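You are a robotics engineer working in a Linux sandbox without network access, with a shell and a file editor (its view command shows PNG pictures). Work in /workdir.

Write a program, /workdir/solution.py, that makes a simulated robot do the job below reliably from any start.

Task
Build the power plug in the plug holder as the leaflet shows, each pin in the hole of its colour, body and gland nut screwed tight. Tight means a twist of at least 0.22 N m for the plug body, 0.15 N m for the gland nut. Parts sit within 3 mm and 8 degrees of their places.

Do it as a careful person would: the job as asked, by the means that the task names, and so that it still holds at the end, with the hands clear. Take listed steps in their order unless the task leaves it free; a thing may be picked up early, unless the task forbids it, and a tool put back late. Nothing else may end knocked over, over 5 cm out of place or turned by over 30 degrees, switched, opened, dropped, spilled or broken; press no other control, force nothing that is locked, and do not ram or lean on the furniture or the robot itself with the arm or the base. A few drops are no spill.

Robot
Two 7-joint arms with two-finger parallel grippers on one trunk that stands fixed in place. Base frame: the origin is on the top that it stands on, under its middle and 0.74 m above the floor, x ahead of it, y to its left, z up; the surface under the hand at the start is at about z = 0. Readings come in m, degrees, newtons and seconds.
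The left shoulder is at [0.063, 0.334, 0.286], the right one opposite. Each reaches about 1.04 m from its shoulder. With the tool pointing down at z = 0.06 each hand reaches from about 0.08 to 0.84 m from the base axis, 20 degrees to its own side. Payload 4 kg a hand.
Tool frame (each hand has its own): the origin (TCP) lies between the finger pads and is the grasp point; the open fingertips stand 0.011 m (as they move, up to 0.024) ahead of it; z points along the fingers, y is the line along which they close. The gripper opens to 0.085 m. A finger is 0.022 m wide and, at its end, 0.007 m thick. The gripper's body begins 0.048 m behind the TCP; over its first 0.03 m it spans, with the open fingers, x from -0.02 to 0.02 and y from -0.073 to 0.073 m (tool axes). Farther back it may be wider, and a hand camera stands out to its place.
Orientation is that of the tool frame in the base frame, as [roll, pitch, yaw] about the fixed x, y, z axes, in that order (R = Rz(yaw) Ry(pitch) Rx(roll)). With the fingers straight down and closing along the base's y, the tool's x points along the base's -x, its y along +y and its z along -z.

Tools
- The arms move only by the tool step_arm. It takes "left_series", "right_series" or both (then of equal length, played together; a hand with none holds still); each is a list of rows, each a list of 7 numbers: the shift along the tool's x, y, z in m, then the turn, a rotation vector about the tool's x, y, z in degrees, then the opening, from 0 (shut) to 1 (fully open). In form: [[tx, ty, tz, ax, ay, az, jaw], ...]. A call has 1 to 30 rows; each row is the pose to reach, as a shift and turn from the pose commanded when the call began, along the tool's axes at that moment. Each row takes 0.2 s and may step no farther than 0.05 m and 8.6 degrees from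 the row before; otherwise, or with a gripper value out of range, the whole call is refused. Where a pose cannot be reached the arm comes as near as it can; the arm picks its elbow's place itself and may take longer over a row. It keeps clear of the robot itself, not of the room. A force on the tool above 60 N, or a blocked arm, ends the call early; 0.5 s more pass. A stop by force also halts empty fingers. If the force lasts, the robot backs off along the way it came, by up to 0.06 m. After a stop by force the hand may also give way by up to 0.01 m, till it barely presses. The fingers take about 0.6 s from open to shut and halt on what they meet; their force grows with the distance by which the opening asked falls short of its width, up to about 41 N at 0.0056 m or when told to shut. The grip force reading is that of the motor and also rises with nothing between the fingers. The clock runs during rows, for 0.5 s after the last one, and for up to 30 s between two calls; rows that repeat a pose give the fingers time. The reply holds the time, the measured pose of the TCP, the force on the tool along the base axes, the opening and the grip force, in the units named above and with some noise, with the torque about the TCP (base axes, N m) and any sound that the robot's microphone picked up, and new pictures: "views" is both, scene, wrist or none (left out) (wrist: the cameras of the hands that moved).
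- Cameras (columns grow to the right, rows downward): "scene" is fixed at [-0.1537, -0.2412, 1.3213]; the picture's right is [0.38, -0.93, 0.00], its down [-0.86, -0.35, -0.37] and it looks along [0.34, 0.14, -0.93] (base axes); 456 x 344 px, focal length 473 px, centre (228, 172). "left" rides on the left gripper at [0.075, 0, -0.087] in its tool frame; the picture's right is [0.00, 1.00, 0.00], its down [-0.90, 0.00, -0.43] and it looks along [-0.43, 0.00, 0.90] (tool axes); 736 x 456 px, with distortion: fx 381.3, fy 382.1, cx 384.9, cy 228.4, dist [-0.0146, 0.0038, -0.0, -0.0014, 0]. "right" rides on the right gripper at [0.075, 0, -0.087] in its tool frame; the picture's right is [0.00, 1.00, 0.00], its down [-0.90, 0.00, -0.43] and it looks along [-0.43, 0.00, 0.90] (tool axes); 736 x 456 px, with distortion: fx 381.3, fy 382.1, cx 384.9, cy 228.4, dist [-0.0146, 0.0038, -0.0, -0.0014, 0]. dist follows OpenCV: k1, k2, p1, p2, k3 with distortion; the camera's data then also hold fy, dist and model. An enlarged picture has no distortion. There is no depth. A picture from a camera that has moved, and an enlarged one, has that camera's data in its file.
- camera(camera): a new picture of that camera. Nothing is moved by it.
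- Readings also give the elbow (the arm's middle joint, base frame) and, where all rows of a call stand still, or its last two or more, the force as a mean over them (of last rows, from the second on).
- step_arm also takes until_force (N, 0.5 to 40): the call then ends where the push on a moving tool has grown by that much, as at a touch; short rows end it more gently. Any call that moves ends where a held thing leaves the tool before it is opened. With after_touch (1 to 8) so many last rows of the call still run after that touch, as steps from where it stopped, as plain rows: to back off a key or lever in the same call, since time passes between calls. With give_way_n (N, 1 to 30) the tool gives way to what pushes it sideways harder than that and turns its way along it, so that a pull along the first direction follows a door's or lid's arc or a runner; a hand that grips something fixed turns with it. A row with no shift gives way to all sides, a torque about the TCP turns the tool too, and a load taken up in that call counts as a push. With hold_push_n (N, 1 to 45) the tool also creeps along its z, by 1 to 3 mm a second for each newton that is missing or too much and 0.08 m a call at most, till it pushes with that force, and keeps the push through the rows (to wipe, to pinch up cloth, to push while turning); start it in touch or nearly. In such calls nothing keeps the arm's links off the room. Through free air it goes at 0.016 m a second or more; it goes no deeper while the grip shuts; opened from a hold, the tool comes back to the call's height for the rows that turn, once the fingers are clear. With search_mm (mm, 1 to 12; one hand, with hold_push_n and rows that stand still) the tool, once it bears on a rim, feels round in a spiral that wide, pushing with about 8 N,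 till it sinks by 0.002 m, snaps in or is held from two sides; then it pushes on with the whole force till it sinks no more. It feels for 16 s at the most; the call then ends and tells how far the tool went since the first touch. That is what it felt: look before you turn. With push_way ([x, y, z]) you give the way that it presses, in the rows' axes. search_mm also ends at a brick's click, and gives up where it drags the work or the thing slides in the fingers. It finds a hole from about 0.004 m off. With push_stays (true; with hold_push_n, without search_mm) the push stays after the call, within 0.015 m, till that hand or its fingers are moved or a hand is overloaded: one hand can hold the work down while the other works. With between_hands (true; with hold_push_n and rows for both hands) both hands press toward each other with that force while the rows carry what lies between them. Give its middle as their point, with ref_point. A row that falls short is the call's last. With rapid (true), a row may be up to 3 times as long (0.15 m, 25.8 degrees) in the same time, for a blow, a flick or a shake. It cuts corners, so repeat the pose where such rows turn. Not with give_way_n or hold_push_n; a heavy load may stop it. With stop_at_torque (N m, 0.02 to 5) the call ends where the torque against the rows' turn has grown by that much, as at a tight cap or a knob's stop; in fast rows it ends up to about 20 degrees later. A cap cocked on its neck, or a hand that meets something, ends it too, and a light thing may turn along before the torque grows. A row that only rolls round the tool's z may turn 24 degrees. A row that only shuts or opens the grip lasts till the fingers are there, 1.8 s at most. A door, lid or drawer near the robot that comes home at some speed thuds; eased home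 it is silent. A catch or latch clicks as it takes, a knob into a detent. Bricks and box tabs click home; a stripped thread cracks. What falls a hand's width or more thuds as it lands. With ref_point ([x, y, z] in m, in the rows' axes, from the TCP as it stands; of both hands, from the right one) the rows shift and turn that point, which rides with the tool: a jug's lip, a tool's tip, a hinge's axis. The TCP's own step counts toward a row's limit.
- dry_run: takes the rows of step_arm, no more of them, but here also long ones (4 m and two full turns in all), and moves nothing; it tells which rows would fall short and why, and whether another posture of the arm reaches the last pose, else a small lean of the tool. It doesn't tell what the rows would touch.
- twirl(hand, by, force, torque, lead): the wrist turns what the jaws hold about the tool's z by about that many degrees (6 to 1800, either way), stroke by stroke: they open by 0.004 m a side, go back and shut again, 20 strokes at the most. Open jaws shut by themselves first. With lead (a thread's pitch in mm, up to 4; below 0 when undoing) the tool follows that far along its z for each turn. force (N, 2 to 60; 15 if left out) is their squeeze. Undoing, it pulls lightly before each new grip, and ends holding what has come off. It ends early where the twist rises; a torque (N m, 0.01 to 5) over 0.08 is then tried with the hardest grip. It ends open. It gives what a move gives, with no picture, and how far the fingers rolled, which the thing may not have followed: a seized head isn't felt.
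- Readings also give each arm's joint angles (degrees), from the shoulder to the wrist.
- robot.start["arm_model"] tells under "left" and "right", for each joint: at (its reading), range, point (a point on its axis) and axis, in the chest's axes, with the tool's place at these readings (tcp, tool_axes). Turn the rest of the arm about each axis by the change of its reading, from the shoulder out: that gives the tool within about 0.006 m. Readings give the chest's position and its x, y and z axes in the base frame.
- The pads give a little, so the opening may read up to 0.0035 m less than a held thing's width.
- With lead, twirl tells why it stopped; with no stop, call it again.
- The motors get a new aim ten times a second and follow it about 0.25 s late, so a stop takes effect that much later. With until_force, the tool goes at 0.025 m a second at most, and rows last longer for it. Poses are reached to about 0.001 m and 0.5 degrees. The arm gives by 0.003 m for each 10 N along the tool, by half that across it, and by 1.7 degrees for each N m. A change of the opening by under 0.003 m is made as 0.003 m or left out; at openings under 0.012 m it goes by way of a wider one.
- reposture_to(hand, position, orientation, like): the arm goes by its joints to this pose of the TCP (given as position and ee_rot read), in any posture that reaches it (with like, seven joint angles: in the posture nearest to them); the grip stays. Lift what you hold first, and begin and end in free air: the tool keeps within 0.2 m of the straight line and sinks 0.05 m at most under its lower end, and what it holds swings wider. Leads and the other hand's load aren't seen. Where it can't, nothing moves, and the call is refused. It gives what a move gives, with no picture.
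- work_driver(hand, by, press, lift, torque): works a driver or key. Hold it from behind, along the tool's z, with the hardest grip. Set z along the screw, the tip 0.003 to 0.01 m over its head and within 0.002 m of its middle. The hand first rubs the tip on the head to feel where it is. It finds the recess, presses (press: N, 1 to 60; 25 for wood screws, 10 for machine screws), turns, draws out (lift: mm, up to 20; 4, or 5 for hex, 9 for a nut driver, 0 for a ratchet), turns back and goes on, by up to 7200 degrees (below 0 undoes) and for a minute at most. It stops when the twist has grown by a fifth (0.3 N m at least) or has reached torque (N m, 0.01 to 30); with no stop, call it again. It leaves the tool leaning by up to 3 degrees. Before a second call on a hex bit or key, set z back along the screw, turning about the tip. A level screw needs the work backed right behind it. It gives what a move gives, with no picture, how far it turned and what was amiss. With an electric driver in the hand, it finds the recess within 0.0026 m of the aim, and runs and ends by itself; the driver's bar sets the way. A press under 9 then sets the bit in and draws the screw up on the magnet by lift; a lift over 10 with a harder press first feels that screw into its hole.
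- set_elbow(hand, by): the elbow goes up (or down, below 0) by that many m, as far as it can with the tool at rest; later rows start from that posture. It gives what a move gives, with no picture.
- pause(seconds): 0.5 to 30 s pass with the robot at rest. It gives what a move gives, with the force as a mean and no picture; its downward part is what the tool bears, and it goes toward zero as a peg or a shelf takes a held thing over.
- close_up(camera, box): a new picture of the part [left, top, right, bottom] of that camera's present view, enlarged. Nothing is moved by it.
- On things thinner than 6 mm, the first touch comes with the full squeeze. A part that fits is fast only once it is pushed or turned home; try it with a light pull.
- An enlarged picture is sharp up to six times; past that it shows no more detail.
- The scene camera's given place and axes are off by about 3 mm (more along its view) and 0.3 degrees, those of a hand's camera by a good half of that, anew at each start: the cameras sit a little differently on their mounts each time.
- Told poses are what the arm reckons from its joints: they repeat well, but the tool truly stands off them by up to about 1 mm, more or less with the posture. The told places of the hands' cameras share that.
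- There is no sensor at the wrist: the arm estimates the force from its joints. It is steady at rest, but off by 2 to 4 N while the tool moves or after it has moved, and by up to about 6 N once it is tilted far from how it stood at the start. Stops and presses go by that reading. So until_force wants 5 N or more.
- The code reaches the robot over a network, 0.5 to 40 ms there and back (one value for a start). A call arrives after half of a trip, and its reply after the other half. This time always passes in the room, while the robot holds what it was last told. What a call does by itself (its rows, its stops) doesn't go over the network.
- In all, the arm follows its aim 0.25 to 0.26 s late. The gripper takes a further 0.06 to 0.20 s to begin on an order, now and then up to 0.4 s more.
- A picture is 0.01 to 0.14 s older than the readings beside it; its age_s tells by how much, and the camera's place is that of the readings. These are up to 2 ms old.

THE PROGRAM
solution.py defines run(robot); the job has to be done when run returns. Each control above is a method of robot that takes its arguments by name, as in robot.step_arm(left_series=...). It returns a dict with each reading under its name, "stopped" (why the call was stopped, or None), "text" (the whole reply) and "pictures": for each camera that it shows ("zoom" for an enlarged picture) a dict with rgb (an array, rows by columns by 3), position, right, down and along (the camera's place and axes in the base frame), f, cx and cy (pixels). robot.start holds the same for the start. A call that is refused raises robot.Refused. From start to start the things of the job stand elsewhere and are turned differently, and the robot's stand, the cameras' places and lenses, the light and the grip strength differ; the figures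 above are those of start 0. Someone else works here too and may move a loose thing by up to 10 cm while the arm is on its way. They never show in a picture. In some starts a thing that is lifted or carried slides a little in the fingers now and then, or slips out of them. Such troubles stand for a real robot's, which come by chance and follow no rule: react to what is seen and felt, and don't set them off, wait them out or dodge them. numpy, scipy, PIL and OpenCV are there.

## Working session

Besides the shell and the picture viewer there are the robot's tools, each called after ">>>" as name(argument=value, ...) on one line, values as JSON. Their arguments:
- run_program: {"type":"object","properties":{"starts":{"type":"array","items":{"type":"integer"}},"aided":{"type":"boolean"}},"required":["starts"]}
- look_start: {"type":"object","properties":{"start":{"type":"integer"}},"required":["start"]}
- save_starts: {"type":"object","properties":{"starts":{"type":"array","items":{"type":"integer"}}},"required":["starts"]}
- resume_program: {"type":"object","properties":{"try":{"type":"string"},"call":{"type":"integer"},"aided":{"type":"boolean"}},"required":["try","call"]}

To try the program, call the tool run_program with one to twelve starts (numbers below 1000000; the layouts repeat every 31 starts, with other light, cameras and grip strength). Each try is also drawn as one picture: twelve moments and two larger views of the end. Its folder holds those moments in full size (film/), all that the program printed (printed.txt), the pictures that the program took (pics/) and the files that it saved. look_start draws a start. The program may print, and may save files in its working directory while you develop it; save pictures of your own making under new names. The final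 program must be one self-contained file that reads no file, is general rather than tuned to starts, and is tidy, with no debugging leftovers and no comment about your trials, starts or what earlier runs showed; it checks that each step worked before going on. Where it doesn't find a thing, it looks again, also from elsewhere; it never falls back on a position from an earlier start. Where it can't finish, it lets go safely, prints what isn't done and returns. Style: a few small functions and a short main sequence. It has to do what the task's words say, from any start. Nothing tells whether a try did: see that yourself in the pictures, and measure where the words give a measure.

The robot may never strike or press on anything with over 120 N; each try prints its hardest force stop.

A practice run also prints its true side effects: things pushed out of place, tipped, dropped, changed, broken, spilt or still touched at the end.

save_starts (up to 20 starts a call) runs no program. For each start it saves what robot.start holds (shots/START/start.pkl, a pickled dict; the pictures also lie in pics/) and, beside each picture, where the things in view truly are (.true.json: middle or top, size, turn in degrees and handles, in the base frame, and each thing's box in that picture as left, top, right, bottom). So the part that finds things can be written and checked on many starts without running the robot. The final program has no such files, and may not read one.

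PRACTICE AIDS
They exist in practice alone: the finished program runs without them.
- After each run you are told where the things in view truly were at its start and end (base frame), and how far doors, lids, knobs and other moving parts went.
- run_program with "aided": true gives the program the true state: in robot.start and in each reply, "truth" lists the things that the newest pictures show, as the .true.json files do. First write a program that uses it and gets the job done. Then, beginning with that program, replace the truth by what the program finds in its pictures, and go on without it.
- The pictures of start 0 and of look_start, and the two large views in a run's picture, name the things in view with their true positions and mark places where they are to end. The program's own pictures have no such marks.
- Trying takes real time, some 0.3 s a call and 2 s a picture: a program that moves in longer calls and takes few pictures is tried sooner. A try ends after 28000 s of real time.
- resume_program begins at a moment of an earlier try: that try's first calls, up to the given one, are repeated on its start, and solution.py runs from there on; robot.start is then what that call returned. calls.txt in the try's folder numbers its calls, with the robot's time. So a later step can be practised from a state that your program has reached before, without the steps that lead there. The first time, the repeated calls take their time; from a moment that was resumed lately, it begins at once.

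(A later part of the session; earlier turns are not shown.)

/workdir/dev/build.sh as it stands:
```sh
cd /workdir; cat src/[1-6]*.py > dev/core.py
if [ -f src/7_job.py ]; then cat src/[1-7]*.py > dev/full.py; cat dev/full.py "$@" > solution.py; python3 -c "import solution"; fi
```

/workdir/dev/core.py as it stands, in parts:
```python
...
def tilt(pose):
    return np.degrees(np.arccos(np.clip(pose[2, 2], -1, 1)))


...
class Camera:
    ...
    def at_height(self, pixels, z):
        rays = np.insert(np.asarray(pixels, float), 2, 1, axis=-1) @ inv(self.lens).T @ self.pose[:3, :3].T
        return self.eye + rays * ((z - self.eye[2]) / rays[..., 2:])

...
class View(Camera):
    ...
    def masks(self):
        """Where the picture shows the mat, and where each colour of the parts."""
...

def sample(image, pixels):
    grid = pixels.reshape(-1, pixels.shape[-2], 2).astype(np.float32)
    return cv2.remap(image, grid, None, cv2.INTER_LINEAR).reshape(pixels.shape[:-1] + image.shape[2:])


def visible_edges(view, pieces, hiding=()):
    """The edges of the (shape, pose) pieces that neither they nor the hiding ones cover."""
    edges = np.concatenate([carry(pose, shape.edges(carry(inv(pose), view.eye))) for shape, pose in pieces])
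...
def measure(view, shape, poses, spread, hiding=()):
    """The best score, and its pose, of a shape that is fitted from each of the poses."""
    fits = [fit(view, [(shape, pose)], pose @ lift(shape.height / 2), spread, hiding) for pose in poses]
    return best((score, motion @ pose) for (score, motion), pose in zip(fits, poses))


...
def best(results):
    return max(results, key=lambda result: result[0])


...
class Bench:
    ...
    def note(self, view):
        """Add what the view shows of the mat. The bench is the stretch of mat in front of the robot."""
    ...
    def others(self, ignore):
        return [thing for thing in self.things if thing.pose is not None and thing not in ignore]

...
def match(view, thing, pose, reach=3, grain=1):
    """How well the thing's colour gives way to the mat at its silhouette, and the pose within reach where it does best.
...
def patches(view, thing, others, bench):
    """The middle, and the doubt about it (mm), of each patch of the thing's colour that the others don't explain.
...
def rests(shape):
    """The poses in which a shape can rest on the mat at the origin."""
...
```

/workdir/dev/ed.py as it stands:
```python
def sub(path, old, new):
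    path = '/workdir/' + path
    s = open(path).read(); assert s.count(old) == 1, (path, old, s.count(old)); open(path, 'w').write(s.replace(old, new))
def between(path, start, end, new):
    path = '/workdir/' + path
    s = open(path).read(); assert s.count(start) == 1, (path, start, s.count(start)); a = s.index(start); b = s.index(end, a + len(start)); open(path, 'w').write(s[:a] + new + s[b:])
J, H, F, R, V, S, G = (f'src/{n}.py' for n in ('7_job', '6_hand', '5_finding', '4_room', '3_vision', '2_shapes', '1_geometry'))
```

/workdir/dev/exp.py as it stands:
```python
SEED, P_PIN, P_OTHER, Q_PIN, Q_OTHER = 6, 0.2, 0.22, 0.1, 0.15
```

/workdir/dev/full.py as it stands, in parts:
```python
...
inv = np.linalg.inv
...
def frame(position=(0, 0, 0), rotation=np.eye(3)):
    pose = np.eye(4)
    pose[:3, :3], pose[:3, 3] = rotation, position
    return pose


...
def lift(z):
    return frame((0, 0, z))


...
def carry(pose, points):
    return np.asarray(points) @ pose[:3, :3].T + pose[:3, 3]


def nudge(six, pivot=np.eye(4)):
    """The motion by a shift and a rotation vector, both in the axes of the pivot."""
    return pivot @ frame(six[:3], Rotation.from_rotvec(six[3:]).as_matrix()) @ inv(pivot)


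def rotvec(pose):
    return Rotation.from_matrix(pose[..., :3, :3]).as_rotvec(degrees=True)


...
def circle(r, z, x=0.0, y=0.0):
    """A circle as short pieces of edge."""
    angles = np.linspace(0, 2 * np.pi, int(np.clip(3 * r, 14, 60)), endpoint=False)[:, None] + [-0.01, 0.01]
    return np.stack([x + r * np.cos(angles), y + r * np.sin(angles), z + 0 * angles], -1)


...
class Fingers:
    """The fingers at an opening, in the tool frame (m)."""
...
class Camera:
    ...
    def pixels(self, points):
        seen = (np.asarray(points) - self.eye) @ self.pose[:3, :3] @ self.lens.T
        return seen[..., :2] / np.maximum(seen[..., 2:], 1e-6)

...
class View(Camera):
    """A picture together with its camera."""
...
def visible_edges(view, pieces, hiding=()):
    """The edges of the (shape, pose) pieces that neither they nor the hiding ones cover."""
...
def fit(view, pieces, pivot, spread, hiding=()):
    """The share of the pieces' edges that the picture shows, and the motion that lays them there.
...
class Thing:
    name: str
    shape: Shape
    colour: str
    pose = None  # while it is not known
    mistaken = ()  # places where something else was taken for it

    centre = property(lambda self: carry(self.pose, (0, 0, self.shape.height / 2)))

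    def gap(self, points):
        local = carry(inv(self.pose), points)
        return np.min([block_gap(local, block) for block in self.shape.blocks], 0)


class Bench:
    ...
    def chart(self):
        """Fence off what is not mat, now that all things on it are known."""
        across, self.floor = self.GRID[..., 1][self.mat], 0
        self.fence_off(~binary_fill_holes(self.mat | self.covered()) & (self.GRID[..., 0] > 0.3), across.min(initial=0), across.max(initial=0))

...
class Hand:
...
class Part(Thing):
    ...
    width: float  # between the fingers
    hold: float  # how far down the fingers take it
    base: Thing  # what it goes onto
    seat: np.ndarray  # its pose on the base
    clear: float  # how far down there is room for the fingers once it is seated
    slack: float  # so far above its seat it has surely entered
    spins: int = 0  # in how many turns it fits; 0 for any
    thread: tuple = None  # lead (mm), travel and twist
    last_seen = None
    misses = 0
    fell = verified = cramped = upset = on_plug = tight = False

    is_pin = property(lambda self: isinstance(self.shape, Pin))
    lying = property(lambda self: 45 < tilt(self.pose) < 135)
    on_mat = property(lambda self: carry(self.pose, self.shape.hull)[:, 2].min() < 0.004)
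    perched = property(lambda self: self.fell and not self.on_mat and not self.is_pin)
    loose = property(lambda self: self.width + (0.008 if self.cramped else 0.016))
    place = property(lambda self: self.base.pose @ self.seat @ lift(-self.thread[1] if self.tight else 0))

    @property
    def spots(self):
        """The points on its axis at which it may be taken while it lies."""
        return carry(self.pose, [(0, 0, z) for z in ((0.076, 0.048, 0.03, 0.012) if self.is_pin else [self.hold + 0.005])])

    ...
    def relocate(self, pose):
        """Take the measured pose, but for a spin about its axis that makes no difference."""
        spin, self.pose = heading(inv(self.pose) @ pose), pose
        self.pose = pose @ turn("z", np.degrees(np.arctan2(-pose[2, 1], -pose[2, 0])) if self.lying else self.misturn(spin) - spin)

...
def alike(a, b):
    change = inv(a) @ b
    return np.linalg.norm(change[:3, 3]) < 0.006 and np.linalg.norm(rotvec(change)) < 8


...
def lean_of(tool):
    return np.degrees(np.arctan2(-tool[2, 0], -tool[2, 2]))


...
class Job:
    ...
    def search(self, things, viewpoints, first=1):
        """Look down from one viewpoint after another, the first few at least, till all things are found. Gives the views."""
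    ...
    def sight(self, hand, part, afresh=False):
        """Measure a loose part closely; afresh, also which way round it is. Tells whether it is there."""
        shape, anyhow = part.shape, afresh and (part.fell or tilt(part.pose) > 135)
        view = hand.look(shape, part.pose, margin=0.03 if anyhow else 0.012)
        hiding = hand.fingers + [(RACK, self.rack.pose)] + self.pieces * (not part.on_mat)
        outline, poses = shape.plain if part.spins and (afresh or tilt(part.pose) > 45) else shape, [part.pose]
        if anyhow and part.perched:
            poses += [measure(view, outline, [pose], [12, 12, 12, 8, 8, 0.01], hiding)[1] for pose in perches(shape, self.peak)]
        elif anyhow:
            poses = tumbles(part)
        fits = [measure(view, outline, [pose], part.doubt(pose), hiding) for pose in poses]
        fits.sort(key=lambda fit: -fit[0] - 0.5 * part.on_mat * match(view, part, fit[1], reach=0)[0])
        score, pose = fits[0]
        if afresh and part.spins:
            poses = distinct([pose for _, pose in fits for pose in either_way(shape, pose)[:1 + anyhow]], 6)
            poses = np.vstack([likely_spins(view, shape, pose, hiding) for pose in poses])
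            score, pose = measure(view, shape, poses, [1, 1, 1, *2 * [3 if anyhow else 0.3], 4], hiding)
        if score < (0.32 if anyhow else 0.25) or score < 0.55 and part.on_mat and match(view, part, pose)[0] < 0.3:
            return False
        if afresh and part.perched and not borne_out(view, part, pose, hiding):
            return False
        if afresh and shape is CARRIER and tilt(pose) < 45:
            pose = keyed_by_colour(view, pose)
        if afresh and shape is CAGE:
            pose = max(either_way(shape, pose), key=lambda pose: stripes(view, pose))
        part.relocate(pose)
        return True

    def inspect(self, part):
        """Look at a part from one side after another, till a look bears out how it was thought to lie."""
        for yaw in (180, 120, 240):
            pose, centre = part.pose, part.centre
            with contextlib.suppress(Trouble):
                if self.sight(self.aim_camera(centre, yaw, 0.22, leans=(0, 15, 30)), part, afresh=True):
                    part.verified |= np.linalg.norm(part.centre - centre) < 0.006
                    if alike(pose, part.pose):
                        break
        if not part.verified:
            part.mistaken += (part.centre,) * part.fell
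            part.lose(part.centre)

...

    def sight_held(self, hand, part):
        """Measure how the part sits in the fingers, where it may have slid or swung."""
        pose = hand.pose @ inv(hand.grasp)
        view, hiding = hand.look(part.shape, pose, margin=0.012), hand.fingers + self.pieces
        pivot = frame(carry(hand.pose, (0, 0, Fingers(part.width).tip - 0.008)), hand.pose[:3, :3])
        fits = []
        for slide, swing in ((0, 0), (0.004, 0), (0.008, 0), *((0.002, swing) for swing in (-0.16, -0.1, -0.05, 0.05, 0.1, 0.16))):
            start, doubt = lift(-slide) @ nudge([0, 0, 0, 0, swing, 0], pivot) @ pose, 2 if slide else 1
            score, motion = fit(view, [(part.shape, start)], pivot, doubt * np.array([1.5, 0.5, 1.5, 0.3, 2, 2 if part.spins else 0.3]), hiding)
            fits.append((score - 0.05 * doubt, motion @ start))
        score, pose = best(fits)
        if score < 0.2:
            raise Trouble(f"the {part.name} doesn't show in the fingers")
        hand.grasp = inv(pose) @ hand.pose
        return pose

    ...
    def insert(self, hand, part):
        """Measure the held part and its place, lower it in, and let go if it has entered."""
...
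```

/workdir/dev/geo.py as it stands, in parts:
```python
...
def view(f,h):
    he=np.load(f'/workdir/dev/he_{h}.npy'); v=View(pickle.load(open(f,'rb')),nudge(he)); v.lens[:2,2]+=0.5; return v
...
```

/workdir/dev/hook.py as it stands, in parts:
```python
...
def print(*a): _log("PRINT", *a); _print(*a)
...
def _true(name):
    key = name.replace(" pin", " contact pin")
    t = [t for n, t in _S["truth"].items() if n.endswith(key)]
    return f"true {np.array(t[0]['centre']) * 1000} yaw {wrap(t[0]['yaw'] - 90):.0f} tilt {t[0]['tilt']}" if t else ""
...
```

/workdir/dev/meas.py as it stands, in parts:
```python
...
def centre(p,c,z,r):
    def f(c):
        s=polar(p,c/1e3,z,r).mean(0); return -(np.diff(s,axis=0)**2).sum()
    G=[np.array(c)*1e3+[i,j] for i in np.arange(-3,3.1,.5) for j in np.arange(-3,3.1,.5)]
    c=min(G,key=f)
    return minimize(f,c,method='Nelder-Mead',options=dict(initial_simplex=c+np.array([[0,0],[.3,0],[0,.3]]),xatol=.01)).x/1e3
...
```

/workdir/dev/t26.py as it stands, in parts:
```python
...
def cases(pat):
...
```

View /workdir/dev/a.png

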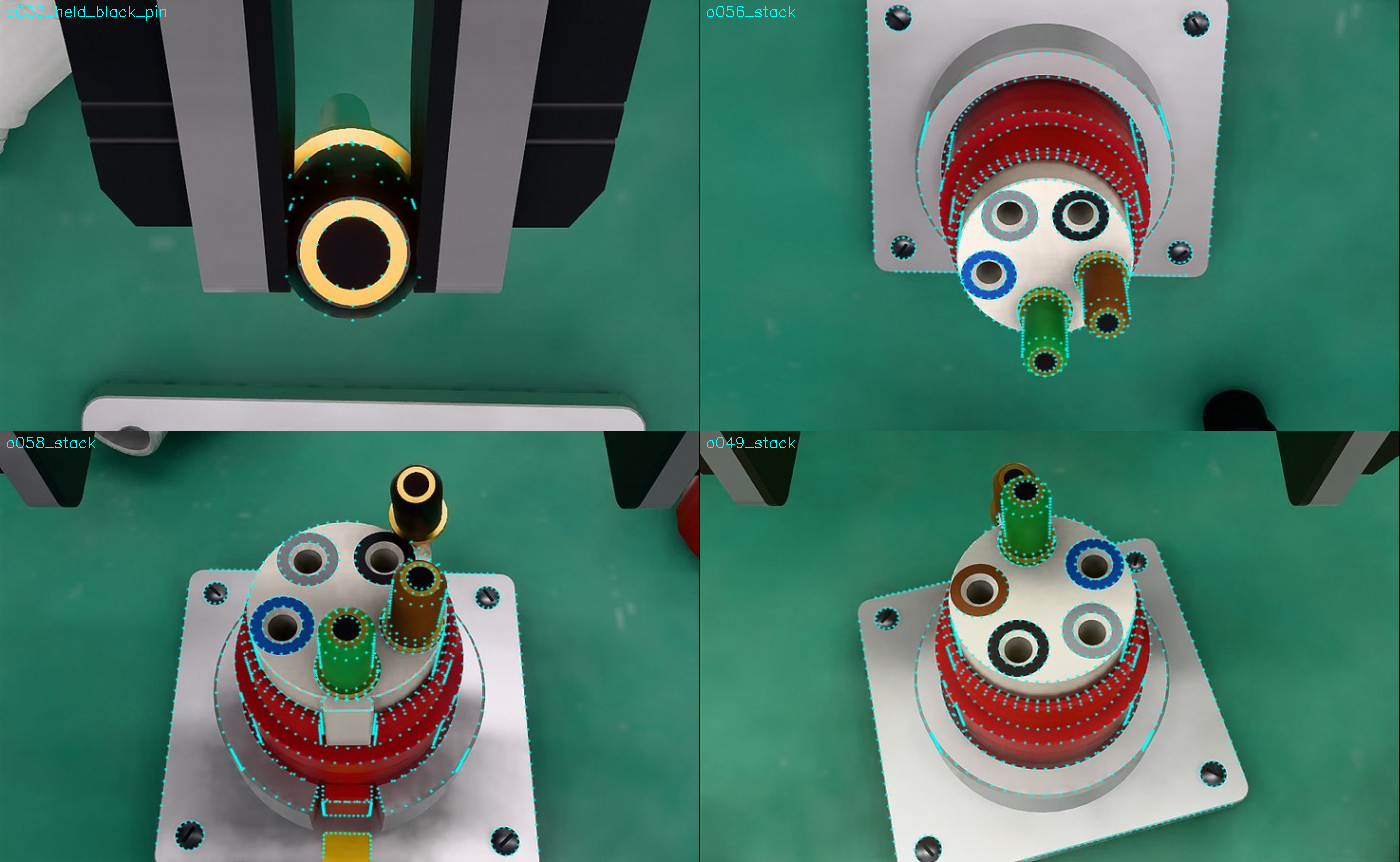

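```bash
cd /workdir; cp dev/full.py dev/full_076.py; cat > dev/tape.py <<'E'
"""Offline replay of a recorded try."""
import sys, os, pickle, cv2, numpy as np, tempfile, types
class End(BaseException): pass
class Differs(BaseException): pass
def unpack(o):
    o = dict(o); o["pictures"] = {k: {**p, "rgb": cv2.imdecode(p["rgb"], 1)} for k, p in o["pictures"].items()}; return o
class Tape:
    class Refused(Exception): pass
    def __init__(s, run, strict=True):
        s.f = open(f"/workdir/runs/{run}/tape.pkl", "rb"); s.start = unpack(pickle.load(s.f)); s.n = 0; s.strict = strict; s.worst = 0
    def __getattr__(s, name):
        def f(**k):
            try: n, kk, o = pickle.load(s.f)
            except EOFError: raise End
            if n != name or kk.keys() != k.keys(): raise Differs(s.n, n, name, kk, k)
            for key in k:
                if isinstance(k[key], str): d = k[key] != kk[key]
                else: d = np.abs(np.array(k[key], float) - np.array(kk[key], float)).max() if np.shape(k[key]) == np.shape(kk[key]) else 9
                s.worst = max(s.worst, d)
                if d > 1e-4 and s.strict: raise Differs(s.n, name, key, d)
            if isinstance(o, str): raise s.Refused(o)
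            s.n += 1; return unpack(o)
        return f
def load(main, extras=("hook", "drop", "drop2"), exp="SEED, P_PIN, P_OTHER, Q_PIN, Q_OTHER = 6, 0.2, 0.22, 0.1, 0.15"):
    os.chdir(tempfile.mkdtemp())
    m = types.ModuleType("prog"); sys.modules["prog"] = m
    exec(compile(open(f"/workdir/dev/{main}.py").read() + "".join(open(f"/workdir/dev/{e}.py").read() for e in extras) + "\n" + exp, "prog", "exec"), vars(m))
    m._dump = lambda job: None; m._draw = lambda name: (m._S.pop("fits", None), "")[1]
    return m
E
cat > dev/harvest.py <<'E'
"""Replays tries and keeps the inputs of the vision steps."""
from tape import *
import gzip, copy
def slim(v): return dict(png=cv2.imencode(".png", v.rgb)[1], lens=v.lens, pose=v.pose)
for run in sys.argv[2:]:
    m = load(sys.argv[1]); t = Tape(run); out = []; views = {}
    def state(job): return copy.deepcopy(dict(things={x.name: {n: getattr(x, n) for n in ("pose", "last_seen", "fell", "upset", "verified", "on_plug", "tight", "mistaken") if hasattr(x, n)} for x in job.bench.things}, stack=[x.name for x in job.stack], bench={n: getattr(job.bench, n) for n in ("floor", "seen", "mat", "pallor")}))
    look0, glance0 = m.Hand.look, m.Hand.glance; last = []
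    def look(h, *a, **k): v = look0(h, *a, **k); last.append(v); return v
    def glance(h): v = glance0(h); last.append(v); return v
    m.Hand.look, m.Hand.glance = look, glance
    def keep(name):
        old = getattr(m.Job, name)
        def new(job, *a, **k):
            part = next((x for x in a if isinstance(x, m.Part)), None) or (a[0][0] if name == "search" and len(a[0]) == 1 else None)
            if part is None or not (part.fell or name == "sight_held"): return old(job, *a, **k)
            s, n0 = state(job), len(last); hand = next((x for x in a if isinstance(x, m.Hand)), None); grasp = hand and hand.grasp
            try: return old(job, *a, **k)
            finally:
                hand = hand or next((h for h in job.hands if not h.parked), None)
                tr = [x for n, x in m._S["truth"].items() if n.endswith(part.name.replace(" pin", " contact pin"))]
                out.append(dict(kind=name, call=t.n, part=part.name, state=s, after=state(job)["things"], views=[slim(v) for v in last[n0:]], k=k, tool=hand.pose, opening=hand.opening, grasp=grasp, grasp_after=hand.grasp, truth=tr and tr[0]))
        setattr(m.Job, name, new)
    for n in ("sight", "sight_held", "search", "check"): keep(n)
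    try: m.run(t); how = "end"
    except (End, Differs, Exception) as e: how = repr(e)[:150]
    print(run, how, t.n, t.worst, len(out), flush=True)
    pickle.dump(out, gzip.open(f"/workdir/runs/{run}/cases.pkl", "wb", 1))
E
cd dev; (python3 harvest.py full_076 076_start167 076_start170 076_start162 076_start163 076_start165 076_start168 > h0.txt 2>&1 &) ; (python3 harvest.py full_076 076_start173 076_start172 076_start164 076_start166 076_start169 076_start171 > h1.txt 2>&1 &); cd ..; python3 - <<'E'
import glob,re,numpy as np
rows=[]
for f in sorted(glob.glob('runs/0[4-7]*/log.txt')):
    L=open(f).read().split('\n')
    for i,l in enumerate(L):
        m=re.search(r'let_go (\w+) pin part at \[([^\]]*)\]',l)
        if m:
            v=np.array(m[2].split(),float)
            if abs(v[0])>30 or abs(v[1])>30 or abs(v[3])>30: continue
            c=next((x for x in L[i:i+12] if ' check ' in x),'')
            rows.append((np.hypot(v[0],v[1]),v[2],' True' in c,'FEEL' in L[i-1],f.split('/')[1]))
print(len(rows))
for r in sorted(rows,reverse=True)[:22]: print("%.1f %.1f"%r[:2],*r[2:])
print([ ("%.1f %.1f"%r[:2],r[3],r[4]) for r in rows if not r[2]])
E
```

```text
703
6.2 7.7 False True 076_start167
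3.7 4.4 True True 050_start25
3.5 3.7 True True 050_start23
2.6 1.7 True True 076_start173
1.9 17.2 True False 068_start135
1.8 18.8 True False 072_start148
1.7 19.0 True False 062_start104
1.7 17.8 True False 068_start135
1.7 22.7 True False 073_start155
1.7 17.1 True False 073_start155
1.7 23.4 True False 073_start155
1.5 21.0 True True 050_start25
1.5 18.4 True False 068_start135
1.5 18.4 True False 053_start77
1.5 23.9 True False 062_start107
1.4 23.3 True False 060_start97
1.4 23.5 True False 050_start26
1.4 21.8 True False 050_start22
1.3 18.7 True False 051_start43
1.3 18.4 True False 052_start33
1.3 17.7 True False 073_start150
1.2 18.7 True False 052_start33
[('0.4 59.3', False, '051_start53'), ('6.2 7.7', True, '076_start167')]
```

```bash
cd /workdir; python3 - <<'E'
import glob,re,numpy as np
rows=[]
for f in sorted(glob.glob('runs/0[4-7]*/log.txt')):
    L=open(f).read().split('\n')
    for i,l in enumerate(L):
        m=re.search(r'let_go (\w+) part at \[([^\]]*)\]',l)
        if m and any(' insert ' in x for x in L[i:i+3]):
            v=np.array(m[2].split(),float)
            c=next((x for x in L[i:i+12] if ' check ' in x),'')
            rows.append((np.hypot(v[0],v[1]),v[2],m[1],' True' in c,'FEEL' in L[i-1],f.split('/')[1]))
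print(len(rows))
for r in sorted(rows,reverse=True)[:12]: print("%.1f %.1f"%r[:2],*r[2:])
E
sleep 420; cat dev/h0.txt dev/h1.txt
```

```text
1065
6.4 3.6 cage True True 053_start68
5.1 -2.0 body True True 047_start15
5.0 0.4 cage True True 052_start60
4.9 6.1 grommet False True 053_start76
4.9 -2.7 body True True 069_start141
4.8 -2.1 body True True 051_start60
4.5 2.0 body True True 060_start101
4.3 -0.7 body True True 066_start125
3.6 -2.5 body True True 060_start98
3.6 -0.5 cage True True 050_start26
3.6 -1.8 grommet True True 073_start161
3.6 -1.3 body True True 069_start139
```

```bash
cd /workdir; sleep 240; cat dev/h0.txt dev/h1.txt; ps aux | grep harvest | head -3; uptime
```

```text
agent    17719  5.5  0.0   4320  1368 ?        S    12:58   0:00 grep harvest
 12:58:40 up 16:52,  0 users,  load average: 2.11, 2.51, 3.13
```

```bash
cd /workdir/dev; pkill -f harvest.py; python3 - <<'E'
from ed import *
p='dev/harvest.py'
sub(p,'v = look0(h, *a, **k); last.append(v); return v','v = look0(h, *a, **k); last.append(slim(v)); return v')
sub(p,'v = glance0(h); last.append(v); return v','v = glance0(h); last.append(slim(v)); return v')
sub(p,'views=[slim(v) for v in last[n0:]]','views=last[n0:]')
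sub(p,'png=cv2.imencode(".png", v.rgb)[1]','png=cv2.imencode(".png", v.rgb, [16, 1])[1]')
sub(p,'''    try: m.run(t)''','''    m.Job.build_in = (lambda old: lambda j, p: (old(j, p), m.__dict__.update())[0])(m.Job.build_in)
    try: m.run(t)''') if 0 else None
sub('dev/tape.py','except EOFError: raise End','except EOFError: raise End\n            if s.n >= s.limit: raise End')
sub('dev/tape.py','s.strict = strict;','s.strict = strict; s.limit = limit;')
sub('dev/tape.py','strict=True):','strict=True, limit=9999):')
sub(p,'t = Tape(run)','run, limit = (run + ":9999").split(":")[:2]; t = Tape(run, limit=int(limit))')
sub(p,'for run in sys.argv[2:]:','for run in sys.argv[2:3]:')
E
export OMP_NUM_THREADS=1 OPENBLAS_NUM_THREADS=1
(for r in 167:330 170:240 165 168:260 162; do python3 harvest.py full_076 076_start$r; done > h0.txt 2>&1 &) ; (for r in 173:330 172:440 164:380 166:700 171:440; do python3 harvest.py full_076 076_start$r; done > h1.txt 2>&1 &); sleep 400; cat h0.txt h1.txt; free -m
```

```text
076_start167 End() 330 0 15
076_start170 End() 240 0 18
076_start165 error("OpenCV(4.12.0) /io/opencv/modules/imgproc/src/imgwarp.cpp:1703: error: (-215:Assertion failed) !_map1.empty() in function 'remap'\n") 140 0 12
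076_start173 End() 330 0 45
076_start172 End() 440 0 44
               total        used        free      shared  buff/cache   available
Mem:            3984         768        2904          13         541        3216
Swap:              0           0           0
```

```bash
cd /workdir/dev; cat > cases.py <<'E'
import sys, gzip, pickle; sys.path.insert(0, '/workdir/dev')
from full import *
import tape
np.set_printoptions(suppress=True, linewidth=200, precision=2)
def cases(run): return pickle.load(gzip.open(f'/workdir/runs/{run}/cases.pkl'))
def view_of(v):
    rgb = cv2.imdecode(v["png"], 1); w = View(dict(rgb=rgb, f=1, cx=0, cy=0), v["pose"]); w.lens = v["lens"]; return w
_jobs = {}
def setup(run, c):
    if run not in _jobs: _jobs[run] = Job(tape.Tape(run))
    job = _jobs[run]; by = {t.name: t for t in job.bench.things}; d = c["state"]
    for n, v in d["things"].items(): vars(by[n]).update(v)
    job.stack = [by[n] for n in d["stack"]]; vars(job.bench).update(d["bench"]); job.bench.chart()
    views = [view_of(v) for v in c["views"]]
    class H: pass
    h = H(); h.pose, h.opening, h.grasp = c["tool"], c["opening"], c["grasp"]; h.fingers = [(Fingers(h.opening), h.pose)]; h.look = lambda *a, **k: views[-1]
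    return job, by[c["part"]], h, views
def overlay(view, pieces, hiding=()):
    im = view.rgb[:, :, ::-1].copy()
    for u in view.pixels(visible_edges(view, pieces, hiding).mean(1)): cv2.circle(im, tuple(np.int32(u * 8)), 10, (255, 0, 255), -1, cv2.LINE_AA, 3)
    return im
def sheet(ims, cols, w=490):
    ims = [cv2.resize(i, (w, int(w * 454 / 736)), interpolation=cv2.INTER_AREA) for i in ims]
    while len(ims) % cols: ims.append(ims[0] * 0)
    cv2.imwrite('/workdir/dev/a.png', np.vstack([np.hstack(ims[i:i + cols]) for i in range(0, len(ims), cols)]))
def truth(c): return c["truth"] and (np.array(c["truth"]["centre"]) * 1000, c["truth"]["tilt"])
E
cat > t30.py <<'E'
from cases import *
run="076_start167"
c=[c for c in cases(run) if c["kind"]=="sight_held" and c["part"]=="black pin"][-1]
job,part,hand,(view,)=setup(run,c)
pose = hand.pose @ inv(hand.grasp); hiding = hand.fingers + job.pieces
pivot = frame(carry(hand.pose, (0, 0, Fingers(part.width).tip - 0.008)), hand.pose[:3, :3])
ims=[]
for swing in np.arange(-0.1,0.3,0.025):
    start = lift(-0.002) @ nudge([0, 0, 0, 0, swing, 0], pivot) @ pose
    score, motion = fit(view, [(part.shape, start)], pivot, 2 * np.array([1.5, 0.5, 1.5, 0.3, 2, 0.3]), hiding)
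    ch=inv(pivot)@motion@start@inv(pose)@pivot
    print(round(swing,3), round(score,2), ch[:3,3]*1000, rotvec(ch), len(visible_edges(view,[(part.shape,motion@start)],hiding)))
    ims.append(overlay(view,[(part.shape,motion@start)],hiding)[:, 150:600])
cv2.imwrite('a.png',np.hstack([ims[i] for i in (4,8,12)]))
E
python3 t30.py
```

```text
-0.1 0.63 [-0.96 -0.59  1.16] [-0.53 -0.32 -0.51] 110
-0.075 0.64 [-0.96 -0.58  1.16] [-0.52 -0.32 -0.52] 110
-0.05 0.37 [-2.04  0.44  4.56] [ 0.06 -1.25  0.09] 135
-0.025 0.64 [-0.95 -0.58  1.15] [-0.51 -0.32 -0.53] 110
-0.0 0.63 [-0.95 -0.58  1.14] [-0.51 -0.32 -0.53] 110
0.025 0.32 [-0.98  0.66  2.24] [0.02 2.35 0.06] 104
0.05 0.5 [-1.51 -0.73  2.54] [0.36 2.59 0.29] 96
0.075 0.68 [-1.12 -0.65  2.06] [-0.16  3.94 -0.18] 81
0.1 0.68 [-1.12 -0.65  2.05] [-0.16  3.94 -0.19] 81
0.125 0.37 [-1.21 -0.35 -0.26] [0.03 4.54 0.01] 73
0.15 0.66 [-1.1  -0.65  2.02] [-0.18  3.94 -0.21] 82
0.175 0.38 [-1.31 -0.32  0.61] [-0.02  8.65 -0.04] 62
0.2 0.34 [-1.32 -0.53  0.55] [-0.12  8.91 -0.13] 57
0.225 0.35 [-1.29 -0.32  0.58] [-0.04  8.69 -0.06] 62
0.25 0.28 [-1.   -0.39  0.11] [0.05 8.91 0.02] 59
0.275 0.26 [-1.15 -0.36  0.34] [-0.04  8.84 -0.06] 60
```

View /workdir/dev/a.png

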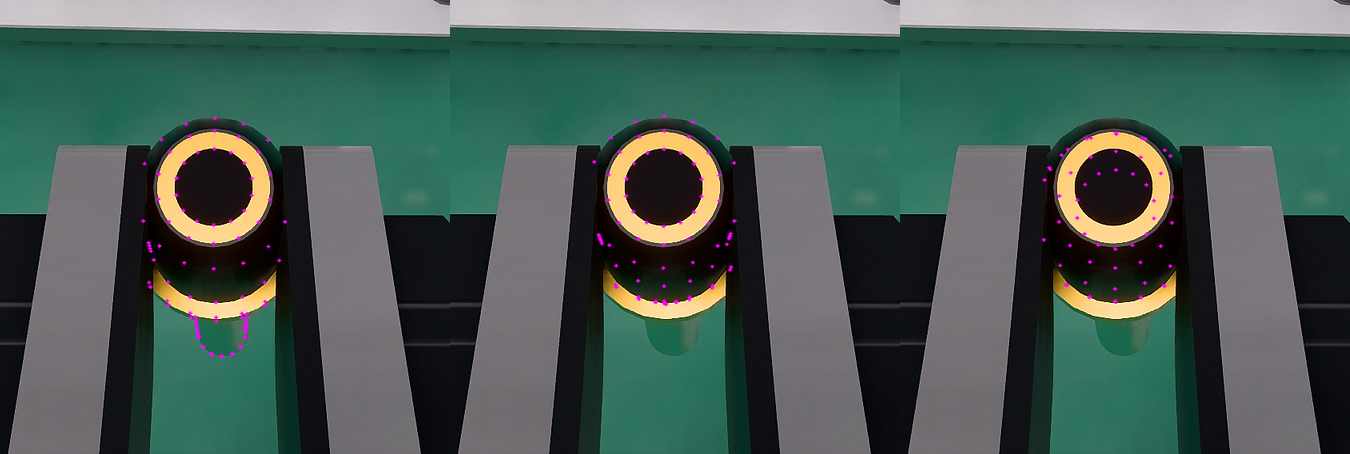

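```bash
cd /workdir/dev; cat h0.txt h1.txt | cut -c1-60; cat > t31.py <<'E'
from cases import *
import glob
out=[]
for f in sorted(glob.glob('/workdir/runs/076*/cases.pkl')):
  run=f.split('/')[-2]
  for c in cases(run):
    if c["kind"]!="sight_held" or not c["views"]: continue
    job,part,hand,(view,)=setup(run,c)
    pose = hand.pose @ inv(hand.grasp); hiding = hand.fingers + job.pieces
    pivot = frame(carry(hand.pose, (0, 0, Fingers(part.width).tip - 0.008)), hand.pose[:3, :3])
    fits=[]
    for slide, swing in ((0, 0), (0.004, 0), (0.008, 0), *((0.002, swing) for swing in (-0.16, -0.1, -0.05, 0.05, 0.1, 0.16))):
        start, doubt = lift(-slide) @ nudge([0, 0, 0, 0, swing, 0], pivot) @ pose, 2 if slide else 1
        score, motion = fit(view, [(part.shape, start)], pivot, doubt * np.array([1.5, 0.5, 1.5, 0.3, 2, 2 if part.spins else 0.3]), hiding)
        p=motion@start; ch=inv(pivot)@p@inv(pose)@pivot
        fits.append((score,doubt,len(visible_edges(view,[(part.shape,p)],hiding)),rotvec(ch)[1],np.linalg.norm(ch[:3,3])*1000,p))
    n0=max(f[2] for f in fits)
    old=max(fits,key=lambda f:f[0]-0.05*f[1]); new=max(fits,key=lambda f:f[0]*np.sqrt(f[2]/n0)-0.05*f[1])
    d=np.linalg.norm((old[5]-new[5])[:3,3])*1000
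    s=lambda f:f"{f[0]:.2f} n{f[2]} sw{f[3]:.1f} sl{f[4]:.1f} tilt {tilt(f[5]):.1f}"
    if d>0.5 or abs(old[3])>1.5 or old[0]<0.6: print(run[-3:],c["call"],part.name,f"lean {lean_of(hand.pose):.0f}",s(old),"|",s(new) if d>0.5 else "same",truth(c) and truth(c)[1])
    out.append(d)
print(len(out))
E
python3 t31.py
```

```text
076_start167 End() 330 0 15
076_start170 End() 240 0 18
076_start165 error("OpenCV(4.12.0) /io/opencv/modules/imgpro
076_start173 End() 330 0 45
076_start172 End() 440 0 44
167 246 black pin lean -43 0.68 n81 sw3.9 sl2.4 tilt 3.1 | 0.63 n110 sw-0.3 sl1.6 tilt 1.3 1
172 276 black pin lean -16 0.57 n145 sw0.4 sl1.4 tilt 1.0 | same 1
173 83 shell lean -0 0.66 n432 sw2.9 sl3.1 tilt 3.0 | same 3
16
```

```bash
cd /workdir/dev; python3 - <<'E'
from ed import *
between(J, '''        fits = []
        for slide, swing''', '''        if score < 0.2:''', '''        swings, fits = (-0.16, -0.1, -0.05, 0.05, 0.1, 0.16), []
        for slide, swing in ((0, 0), (0.004, 0), (0.008, 0), *((0.002, swing) for swing in swings)):
            start, doubt = lift(-slide) @ nudge([0, 0, 0, 0, swing, 0], pivot) @ pose, 2 if slide else 1
            spread = doubt * np.array([1.5, 0.5, 1.5, 0.3, 2, 2 if part.spins else 0.3])
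            score, motion = fit(view, [(part.shape, start)], pivot, spread, hiding)
            fits.append((score, len(visible_edges(view, [(part.shape, motion @ start)], hiding)), doubt, motion @ start))
        most = max(count for _, count, _, _ in fits) + 1
        score, pose = best((score * np.sqrt(count / most) - 0.05 * doubt, pose) for score, count, doubt, pose in fits)
''')
E
sh build.sh; cat > t32.py <<'E'
from cases import *
import glob
for f in sorted(glob.glob('/workdir/runs/076*/cases.pkl')):
  run=f.split('/')[-2]
  for c in cases(run):
    if c["kind"]!="sight" or "pin" not in c["part"] or not c["truth"] or c["truth"]["tilt"]<60: continue
    job,part,hand,(view,)=setup(run,c)
    T=np.array(c["truth"]["centre"])
    if np.linalg.norm(part.centre-T)>0.03: continue
    part.pose=c["after"][part.name]["pose"]; e0=(part.centre-T)*1000; t0=tilt(part.pose)
    low=carry(part.pose,part.shape.hull)[:,2].min()
    part.pose=frame(view.at_height(view.pixels(part.centre),part.centre[2]-low)-part.centre)@part.pose
    e1=(part.centre-T)*1000
    s,p=measure(view,part.shape,[part.pose],[0.2,3,3,4,1,0.01],hand.fingers); part.pose=p
    print(run[-3:],c["call"],part.name[:5],c["k"].get("afresh",False),e0.round(1),round(t0),e1.round(1),((part.centre-T)*1000).round(1),round(tilt(p)),round(s,2))
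E
python3 t32.py | head -60
```

```text
167 205 black True [ 0.9 -0.8  1.9] 88 [ 0.1 -0.8  0.8] [ 0.1 -0.7  0.9] 88 0.49
167 230 black True [ 3.1 -0.2  1.3] 89 [ 3.1 -0.2  1.4] [ 3.1 -0.2  1.3] 89 0.6
167 234 black False [-0.2 -0.4  0.7] 87 [-0.2 -0.6  0.6] [-0.2 -0.7  0.6] 87 0.71
167 237 black False [-0.2 -0.4  0.5] 87 [-0.2 -0.2  0.6] [-0.2 -0.3  0.6] 87 0.74
172 188 green True [ 2.  -0.3  4.5] 89 [ 0.  -0.3  0.3] [-0.   0.4  0.3] 89 0.63
172 196 green False [-0.3  1.   3.2] 87 [-0.3 -0.8 -0.3] [-0.3 -0.6 -0.2] 89 0.79
172 199 green False [-0.4  0.9  1.7] 88 [-0.4 -0.5 -0.2] [-0.4 -0.4 -0.2] 88 0.78
172 211 green True [0.6 0.2 2.6] 88 [-0.7  0.2 -0.1] [-0.5  0.3 -0. ] 89 0.8
172 215 green False [1.  0.8 0.2] 88 [ 0.2  0.4 -0.2] [ 0.1  0.3 -0.3] 88 0.77
172 218 green False [-0.4  0.2 -0.2] 88 [-0.3  0.3 -0.1] [-0.4  0.2 -0.2] 88 0.75
172 315 grey  True [ 2.4 -0.1  3.4] 83 [ 2.2 -0.1  2.8] [2.2 0.  2.9] 83 0.72
172 319 grey  False [ 1.7 -0.3  4.3] 85 [ 1.3 -0.   1.6] [0.8 0.3 1.6] 85 0.6
172 322 grey  False [ 1.8 -0.6  3.7] 85 [ 1.2 -0.2  1.1] [0.7 0.2 1.1] 85 0.61
172 335 grey  True [0.9 0.2 3. ] 87 [-0.2  0.2  0.6] [-0.2 -0.1  0.7] 87 0.67Traceback (most recent call last):
  File "/workdir/dev/t32.py", line 7, in <module>
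    job,part,hand,(view,)=setup(run,c)
                  ^^^^^^^
ValueError: not enough values to unpack (expected 1, got 0)
```

```bash
cd /workdir/dev; sed -i 's/if c\["kind"\]!="sight" or/if not c["views"] or c["kind"]!="sight" or/' t32.py; python3 t32.py | tail -n +15 | head -24; cat h0.txt h1.txt | cut -c1-60
```

```text
173 146 green True [ 3.4 -0.4  8. ] 92 [ 0.3 -0.4  1.4] [0.1 0.4 1.4] 91 0.5
173 149 green True [ 2.  -3.7  8.1] 87 [ 0.1 -0.6  0.4] [ 0.2 -1.2  0.4] 84 0.55
173 157 green False [-1.3  2.6  2.4] 87 [-0.3 -2.2 -0.3] [-0.3 -2.  -0.3] 88 0.8
173 160 green True [ 0.5 -1.1  5.2] 89 [-1.7 -1.2  0.4] [-1.9 -0.4  0.5] 89 0.56
173 163 green True [-0.2 -4.6  7.1] 85 [-1.7 -2.2  1.3] [-1.8 -2.1  1.3] 84 0.58
173 167 green False [-1.8  3.   2.7] 87 [-0.7 -2.2 -0.1] [-0.8 -1.8 -0.1] 88 0.77
173 170 green True [ 0.9 -1.2  5.9] 91 [-1.4 -1.3  1. ] [-1.6 -0.7  1.1] 90 0.54
173 173 green True [-0.7 -4.2  6. ] 86 [-2.  -2.   0.6] [-2.  -2.1  0.6] 85 0.57
173 177 green False [-1.2  1.5  1.5] 88 [-0.5 -1.7 -0.2] [-0.6 -1.6 -0.3] 88 0.77
173 180 green True [ 0.9 -1.1  6.2] 91 [-1.6 -1.2  1.1] [-1.7 -0.5  1.1] 90 0.51
173 183 green True [-0.3 -4.   6.2] 86 [-1.7 -1.8  0.7] [-1.7 -2.   0.7] 84 0.56
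173 187 green False [-1.   1.5  1.8] 88 [-0.3 -2.3 -0.2] [-0.3 -2.2 -0.2] 88 0.77
173 190 green True [ 1.2 -1.2  6.1] 91 [-1.2 -1.2  1.1] [-1.3 -0.6  1.2] 90 0.52
173 193 green True [-0.  -4.3  6.3] 86 [-1.4 -2.1  0.8] [-1.4 -2.2  0.8] 84 0.57
173 197 green False [-1.5  1.4  1.7] 88 [-0.7 -2.3 -0.2] [-0.7 -2.2 -0.2] 88 0.76
173 200 green True [ 0.6 -1.2  5.2] 89 [-1.7 -1.3  0.4] [-1.8 -0.5  0.5] 89 0.49
173 204 green False [-1.2  1.3  1.5] 88 [-0.5 -2.  -0.2] [-0.5 -2.  -0.3] 88 0.76
173 207 green False [-1.  -0.9  0.1] 88 [-0.8 -1.6 -0.1] [-0.9 -1.5 -0.1] 88 0.73
173 210 green True [ 1.2 -1.1  6.3] 91 [-1.4 -1.2  1. ] [-1.5 -0.4  1. ] 90 0.53
173 213 green True [-0.1 -4.1  6.4] 86 [-1.5 -1.8  0.6] [-1.5 -2.1  0.7] 84 0.55
173 217 green False [-1.4  1.8  1.9] 87 [-0.6 -2.1 -0.3] [-0.6 -2.  -0.2] 88 0.76
173 220 green True [ 0.9 -1.2  6.1] 91 [-1.5 -1.3  1.1] [-1.6 -0.6  1.1] 90 0.49
173 223 green True [-0.1 -4.3  6.3] 85 [-1.3 -2.3  1.5] [-1.3 -2.3  1.5] 84 0.59
173 227 green False [-1.   2.5  5.9] 82 [-0.2 -1.4  3.8] [-0.  -1.9  3.7] 82 0.43
076_start167 End() 330 0 15
076_start170 End() 240 0 18
076_start165 error("OpenCV(4.12.0) /io/opencv/modules/imgpro
076_start173 End() 330 0 45
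076_start172 End() 440 0 44
```

```bash
cd /workdir/dev; python3 - <<'E'
from ed import *
sub(J, '''        part.relocate(pose)
        return True
''', '''        part.relocate(pose)
        if part.is_pin and part.lying:  # a thin thing's distance shows poorly, but it rests on the mat
            middle = part.centre
            part.pose = frame(view.at_height(view.pixels(middle), middle[2] - part.bottom) - middle) @ part.pose
        return True
''')
sub(J, '''    on_mat = property(lambda self: carry(self.pose, self.shape.hull)[:, 2].min() < 0.004)
''', '''    bottom = property(lambda self: carry(self.pose, self.shape.hull)[:, 2].min())
    on_mat = property(lambda self: self.bottom < 0.004)
''')
sub(J, '''                    if alike(pose, part.pose):
                        break''', '''                    if part.verified and alike(pose, part.pose):
                        break''')
sub(V, '''def sample(image, pixels):
    grid = pixels.reshape(-1, pixels.shape[-2], 2).astype(np.float32)
    return cv2.remap(image, grid, None, cv2.INTER_LINEAR).reshape(pixels.shape[:-1] + image.shape[2:])
''', '''def sample(image, pixels):
    size = pixels.shape[:-1] + image.shape[2:]
    if not pixels.size:
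        return np.zeros(size)
    grid = pixels.reshape(-1, pixels.shape[-2], 2).astype(np.float32)
    return cv2.remap(image, grid, None, cv2.INTER_LINEAR).reshape(size)
''')
E
sh build.sh; cat > t33.py <<'E'
from cases import *
import glob, full
for f in sorted(glob.glob('/workdir/runs/076*/cases.pkl')):
  run=f.split('/')[-2]
  for c in cases(run):
    if c["kind"]!="search" or "pin" not in c["part"] or not c["views"]: continue
    job,part,hand,views=setup(run,c)
    for v in views: job.bench.note(v)
    T=np.array(c["truth"]["centre"]); part.mistaken=(); others=job.bench.others([part]); res=[]
    for view in views:
        for middle, reach in patches(view, part, others, job.bench):
            score,pose=best(match(view, part, frame(middle) @ rest, reach, grain=2) for rest in rests(part.shape))
            if score<=0.15: continue
            pivot = frame(carry(pose, (0, 0, part.shape.height / 2)))
            score,pose = best(match(view, part, nudge([0, 0, 0, 0, 0, angle], pivot) @ pose, 6) for angle in np.arange(-4, 5) / 30)
            px=view.pixels(carry(pose,np.linspace((0,0,0.004),(0,0,0.06),20)))
            brass=sample(cv2.dilate(view.masks["yellow"],np.ones((3,3))),px).mean()
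            ctr=carry(pose,(0,0,0.04))
            if score>0.3: res.append(f"{'TRUE' if np.linalg.norm((ctr-T)[:2])<0.02 else (ctr[:2]*1000).round().astype(int)} {score:.2f}/{brass:.2f}")
    print(run[-3:],c["call"],part.name[:5],len(views)," ".join(res)[:420])
E
python3 t33.py; cat h0.txt h1.txt | cut -c1-60;  ps aux | grep harvest | head -3
```

```text
167 202 black 1 TRUE 0.87/1.00 [  62 -616] 0.36/0.00
167 227 black 1 TRUE 0.90/1.00 [ -27 -612] 0.48/0.00
167 280 black 6 [-12  48] 0.39/0.00 [ 414 -311] 0.47/0.00 [ 345 -311] 0.44/0.00 [17 42] 0.33/0.00 [345 238] 0.42/0.00 [  2 335] 0.48/0.00 [  60 -375] 0.43/0.00 [  36 -479] 0.48/0.00 [168 441] 0.37/0.00 [478 474] 0.33/1.00 [ 57 377] 0.45/0.00 [207 -85] 0.34/0.54 [106 346] 0.43/0.00 [323 360] 0.47/0.00
167 327 black 7 [-117   87] 0.38/0.00 [-46  16] 0.34/0.00 [45 14] 0.33/0.00 [30 63] 0.46/0.00 [165 443] 0.34/0.00 [477 471] 0.35/1.00 [ 58 377] 0.47/0.00 [503 148] 0.46/1.00 [209 -85] 0.36/0.43 [ 30 -64] 0.49/0.00 [106 348] 0.43/0.00 [319 353] 0.48/0.00 [306 213] 0.37/0.00 [491 146] 0.32/0.98 [ 423 -309] 0.46/0.00
170 236 brown 6 [ 511 -136] 0.45/1.00 [421  24] 0.35/0.00 [ 79 -28] 0.31/0.00 [549 379] 0.46/0.00 [537 -84] 0.37/0.95 [  61 -377] 0.42/0.00 [ 315 -357] 0.48/0.00 [27 62] 0.49/0.00 [ 58 379] 0.43/0.00 [291 207] 0.44/0.00 [ 511 -139] 0.45/1.00 [ 28 -64] 0.46/0.00 [179 -94] 0.39/0.00
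172 185 green 1 TRUE 0.92/1.00 [ 559 -289] 0.46/1.00
172 312 grey  1 TRUE 0.94/1.00 [  68 -375] 0.42/0.00 [  66 -376] 0.43/0.00 [  47 -435] 0.46/0.00
172 356 grey  6 TRUE 0.94/1.00 TRUE 0.96/1.00 [464 455] 0.45/0.00 [ 21 302] 0.45/0.00 TRUE 0.84/0.99 [  49 -383] 0.44/0.00 [ 185 -493] 0.39/0.00 [ 144 -523] 0.36/0.00 [   5 -349] 0.37/0.00 [30 63] 0.46/0.00 [ 47 476] 0.46/0.00 [ 58 379] 0.42/0.00 TRUE 0.88/1.00 [ 27 -62] 0.45/0.00
172 401 grey  7 [-50 258] 0.31/0.00 TRUE 0.83/0.99 [  63 -375] 0.43/0.00 [ 183 -492] 0.39/0.00 [ 145 -524] 0.38/0.00 [   4 -349] 0.36/0.00 [28 63] 0.48/0.00 [ 51 476] 0.48/0.00 [ 55 381] 0.45/0.00 TRUE 0.88/1.00 [ 29 -62] 0.44/0.00 [-50 419] 0.36/0.00 [ 21 359] 0.43/0.00 [230 111] 0.48/0.00 [560 307] 0.43/1.00 [362  49] 0.33/0.00 TRUE 0.95/1.00
172 433 grey  6 [329 521] 0.47/0.00 [548 542] 0.44/1.00 [603 253] 0.48/1.00 [606 255] 0.49/1.00 [551 529] 0.43/1.00 TRUE 0.90/1.00 [352 442] 0.39/0.00 TRUE 0.84/0.98 [  62 -376] 0.42/0.00 [ 181 -493] 0.39/0.00 [ 142 -521] 0.36/0.00 [ 105 -348] 0.43/0.00 [30 63] 0.46/0.00 [ 48 478] 0.46/0.00 [ 59 377] 0.43/0.00 TRUE 0.89/1.00 [ 29 -63] 0.47/0.00
173 143 green 1 [536 284] 0.39/0.00 TRUE 0.86/0.75 [  70 -283] 0.42/0.00
173 247 green 5 [538 286] 0.39/0.00 TRUE 0.95/1.00 [  14 -307] 0.40/0.00 [  14 -307] 0.40/0.00 [ 371 -387] 0.45/0.00 TRUE 0.96/1.00 [502  40] 0.33/0.00 [539 284] 0.38/0.00 TRUE 0.93/1.00 [  55 -378] 0.45/0.00 [  54 -379] 0.45/0.00 [  49 -473] 0.49/0.00 [ 104 -351] 0.44/0.00 [ 310 -349] 0.49/0.00 TRUE 0.93/1.00 [-85 111] 0.43/0.00 [ 46 471] 0.48/0.00 [ 58 377] 0.44/0.00 TRUE 0.86/1.00
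173 286 green 5 [-61 240] 0.37/0.00 TRUE 0.94/1.00 [ 532 -194] 0.32/0.80 [  58 -377] 0.45/0.00 [  60 -375] 0.45/0.00 [  46 -472] 0.49/0.00 [ 106 -347] 0.44/0.00 [ 314 -356] 0.49/0.00 TRUE 0.93/1.00 [-83 113] 0.43/0.00 [ 46 476] 0.50/0.00 [ 56 379] 0.46/0.00 TRUE 0.88/1.00
173 320 green 5 TRUE 0.61/0.80 [ -59 -244] 0.37/0.00 TRUE 0.94/1.00 [ 240 -279] 0.50/0.00 [  55 -377] 0.45/0.00 [  50 -473] 0.49/0.00 [   7 -345] 0.37/0.00 [ 311 -353] 0.49/0.00 TRUE 0.92/1.00 [-73 100] 0.43/0.00 [ 47 473] 0.49/0.00 [ 57 378] 0.45/0.00 TRUE 0.85/1.00
076_start167 End() 330 0 15
076_start170 End() 240 0 18
076_start165 error("OpenCV(4.12.0) /io/opencv/modules/imgpro
076_start173 End() 330 0 45
076_start172 End() 440 0 44
076_start164 End() 380 0 25
agent    18002  0.0  0.0   4320  2644 ?        S    13:09   0:00 grep harvest
```

```bash
cd /workdir; python3 - <<'E'
import glob,re,numpy as np
for f in sorted(glob.glob('runs/0[4-7]*/log.txt')):
    L=open(f).read().split('\n'); hold=None
    for i,l in enumerate(L):
        m=re.search(r'check shell True.*true \[([^\]]*)\]',l)
        if m: hold=np.array(m[1].split(),float)
        m=re.search(r"PRINT Trying again: the (.*) doesn't show in its place",l)
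        if m and hold is not None:
            name=m[1]
            if any(f"the {name} doesn't show in its place" in x for x in L[:i]): continue
            t=next((re.search(r'true \[([^\]]*)\] yaw (\S+) tilt (\d+)',x) for x in L[i+1:] if name in x and 'true [' in x),None)
            if not t: continue
            p=np.array(t[1].split(),float); d=p-hold
            ok=any(f'check {name} True' in x or (name=='ring' and 'press_home True' in x) for x in L[i:])
            if np.hypot(*d[:2])<85: print(f.split('/')[1],name,f"r {np.hypot(*d[:2]):.0f} bearing {np.degrees(np.arctan2(d[1],d[0])):.0f} z {p[2]:.0f} tilt {t[3]}","ok" if ok else "FAIL")
E
```

```text
(no output)
```

```bash
cd /workdir; grep "check shell" runs/076_start170/log.txt | cut -c1-260;  python3 - <<'E'
import glob,re,numpy as np
rows=[]
for f in sorted(glob.glob('runs/0[4-7]*/log.txt')):
    L=open(f).read().split('\n'); hold=None
    for i,l in enumerate(L):
        m=re.search(r'check shell True.*true \[([^\]]*)\]',l)
        if m: hold=np.array(m[1].split(),float)
        m=re.search(r"PRINT Trying again: the (.*) doesn't show in its place",l)
        if m and hold is not None:
            name=m[1]
            if any(f"the {name} doesn't show in its place" in x for x in L[:i]): continue
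            t=next((re.search(r'true \[([^\]]*)\] yaw (\S+) tilt (\d+)',x) for x in L[i+1:] if name in x and 'true [' in x),None)
            if not t: continue
            p=np.array(t[1].split(),float); d=p-hold
            ok=any(f'check {name} True' in x or (name=='ring' and 'press_home True' in x) for x in L[i:])
            rows.append((name[-3:],f.split('/')[1],name,f"r {np.hypot(*d[:2]):.0f} bearing {np.degrees(np.arctan2(d[1],d[0])):.0f} z {p[2]:.0f} tilt {t[3]}","ok" if ok else "FAIL"))
for r in sorted(rows): print(*r[1:])
E
ls runs | cut -d_ -f1 | sort -u | tr '\n' ' '
```

```text
 191.9 #93  check shell True tint 1.00 absent carri 0.23 tint 0.09 o22 [0.57, 0.54, 0.5] [ 0.1 -0.8  0.2 -0.2  0.   0.3] [ 0.1 -0.9  0.2 -0.2  0.   0.3] true [239. 225.  42.] yaw -180 tilt 0 [0.7s]
002 004 005 006 007 008 009 010 011 012 013 014 015 016 017 018 019 020 021 022 023 024 025 026 027 028 029 030 031 032 033 034 035 036 037 038 039 040 041 042 043 044 045 046 047 048 049 050 051 052 053 054 055 056 057 058 059 060 061 062 063 064 065 066 067 068 069 070 071 072 073 074 075 076 
```

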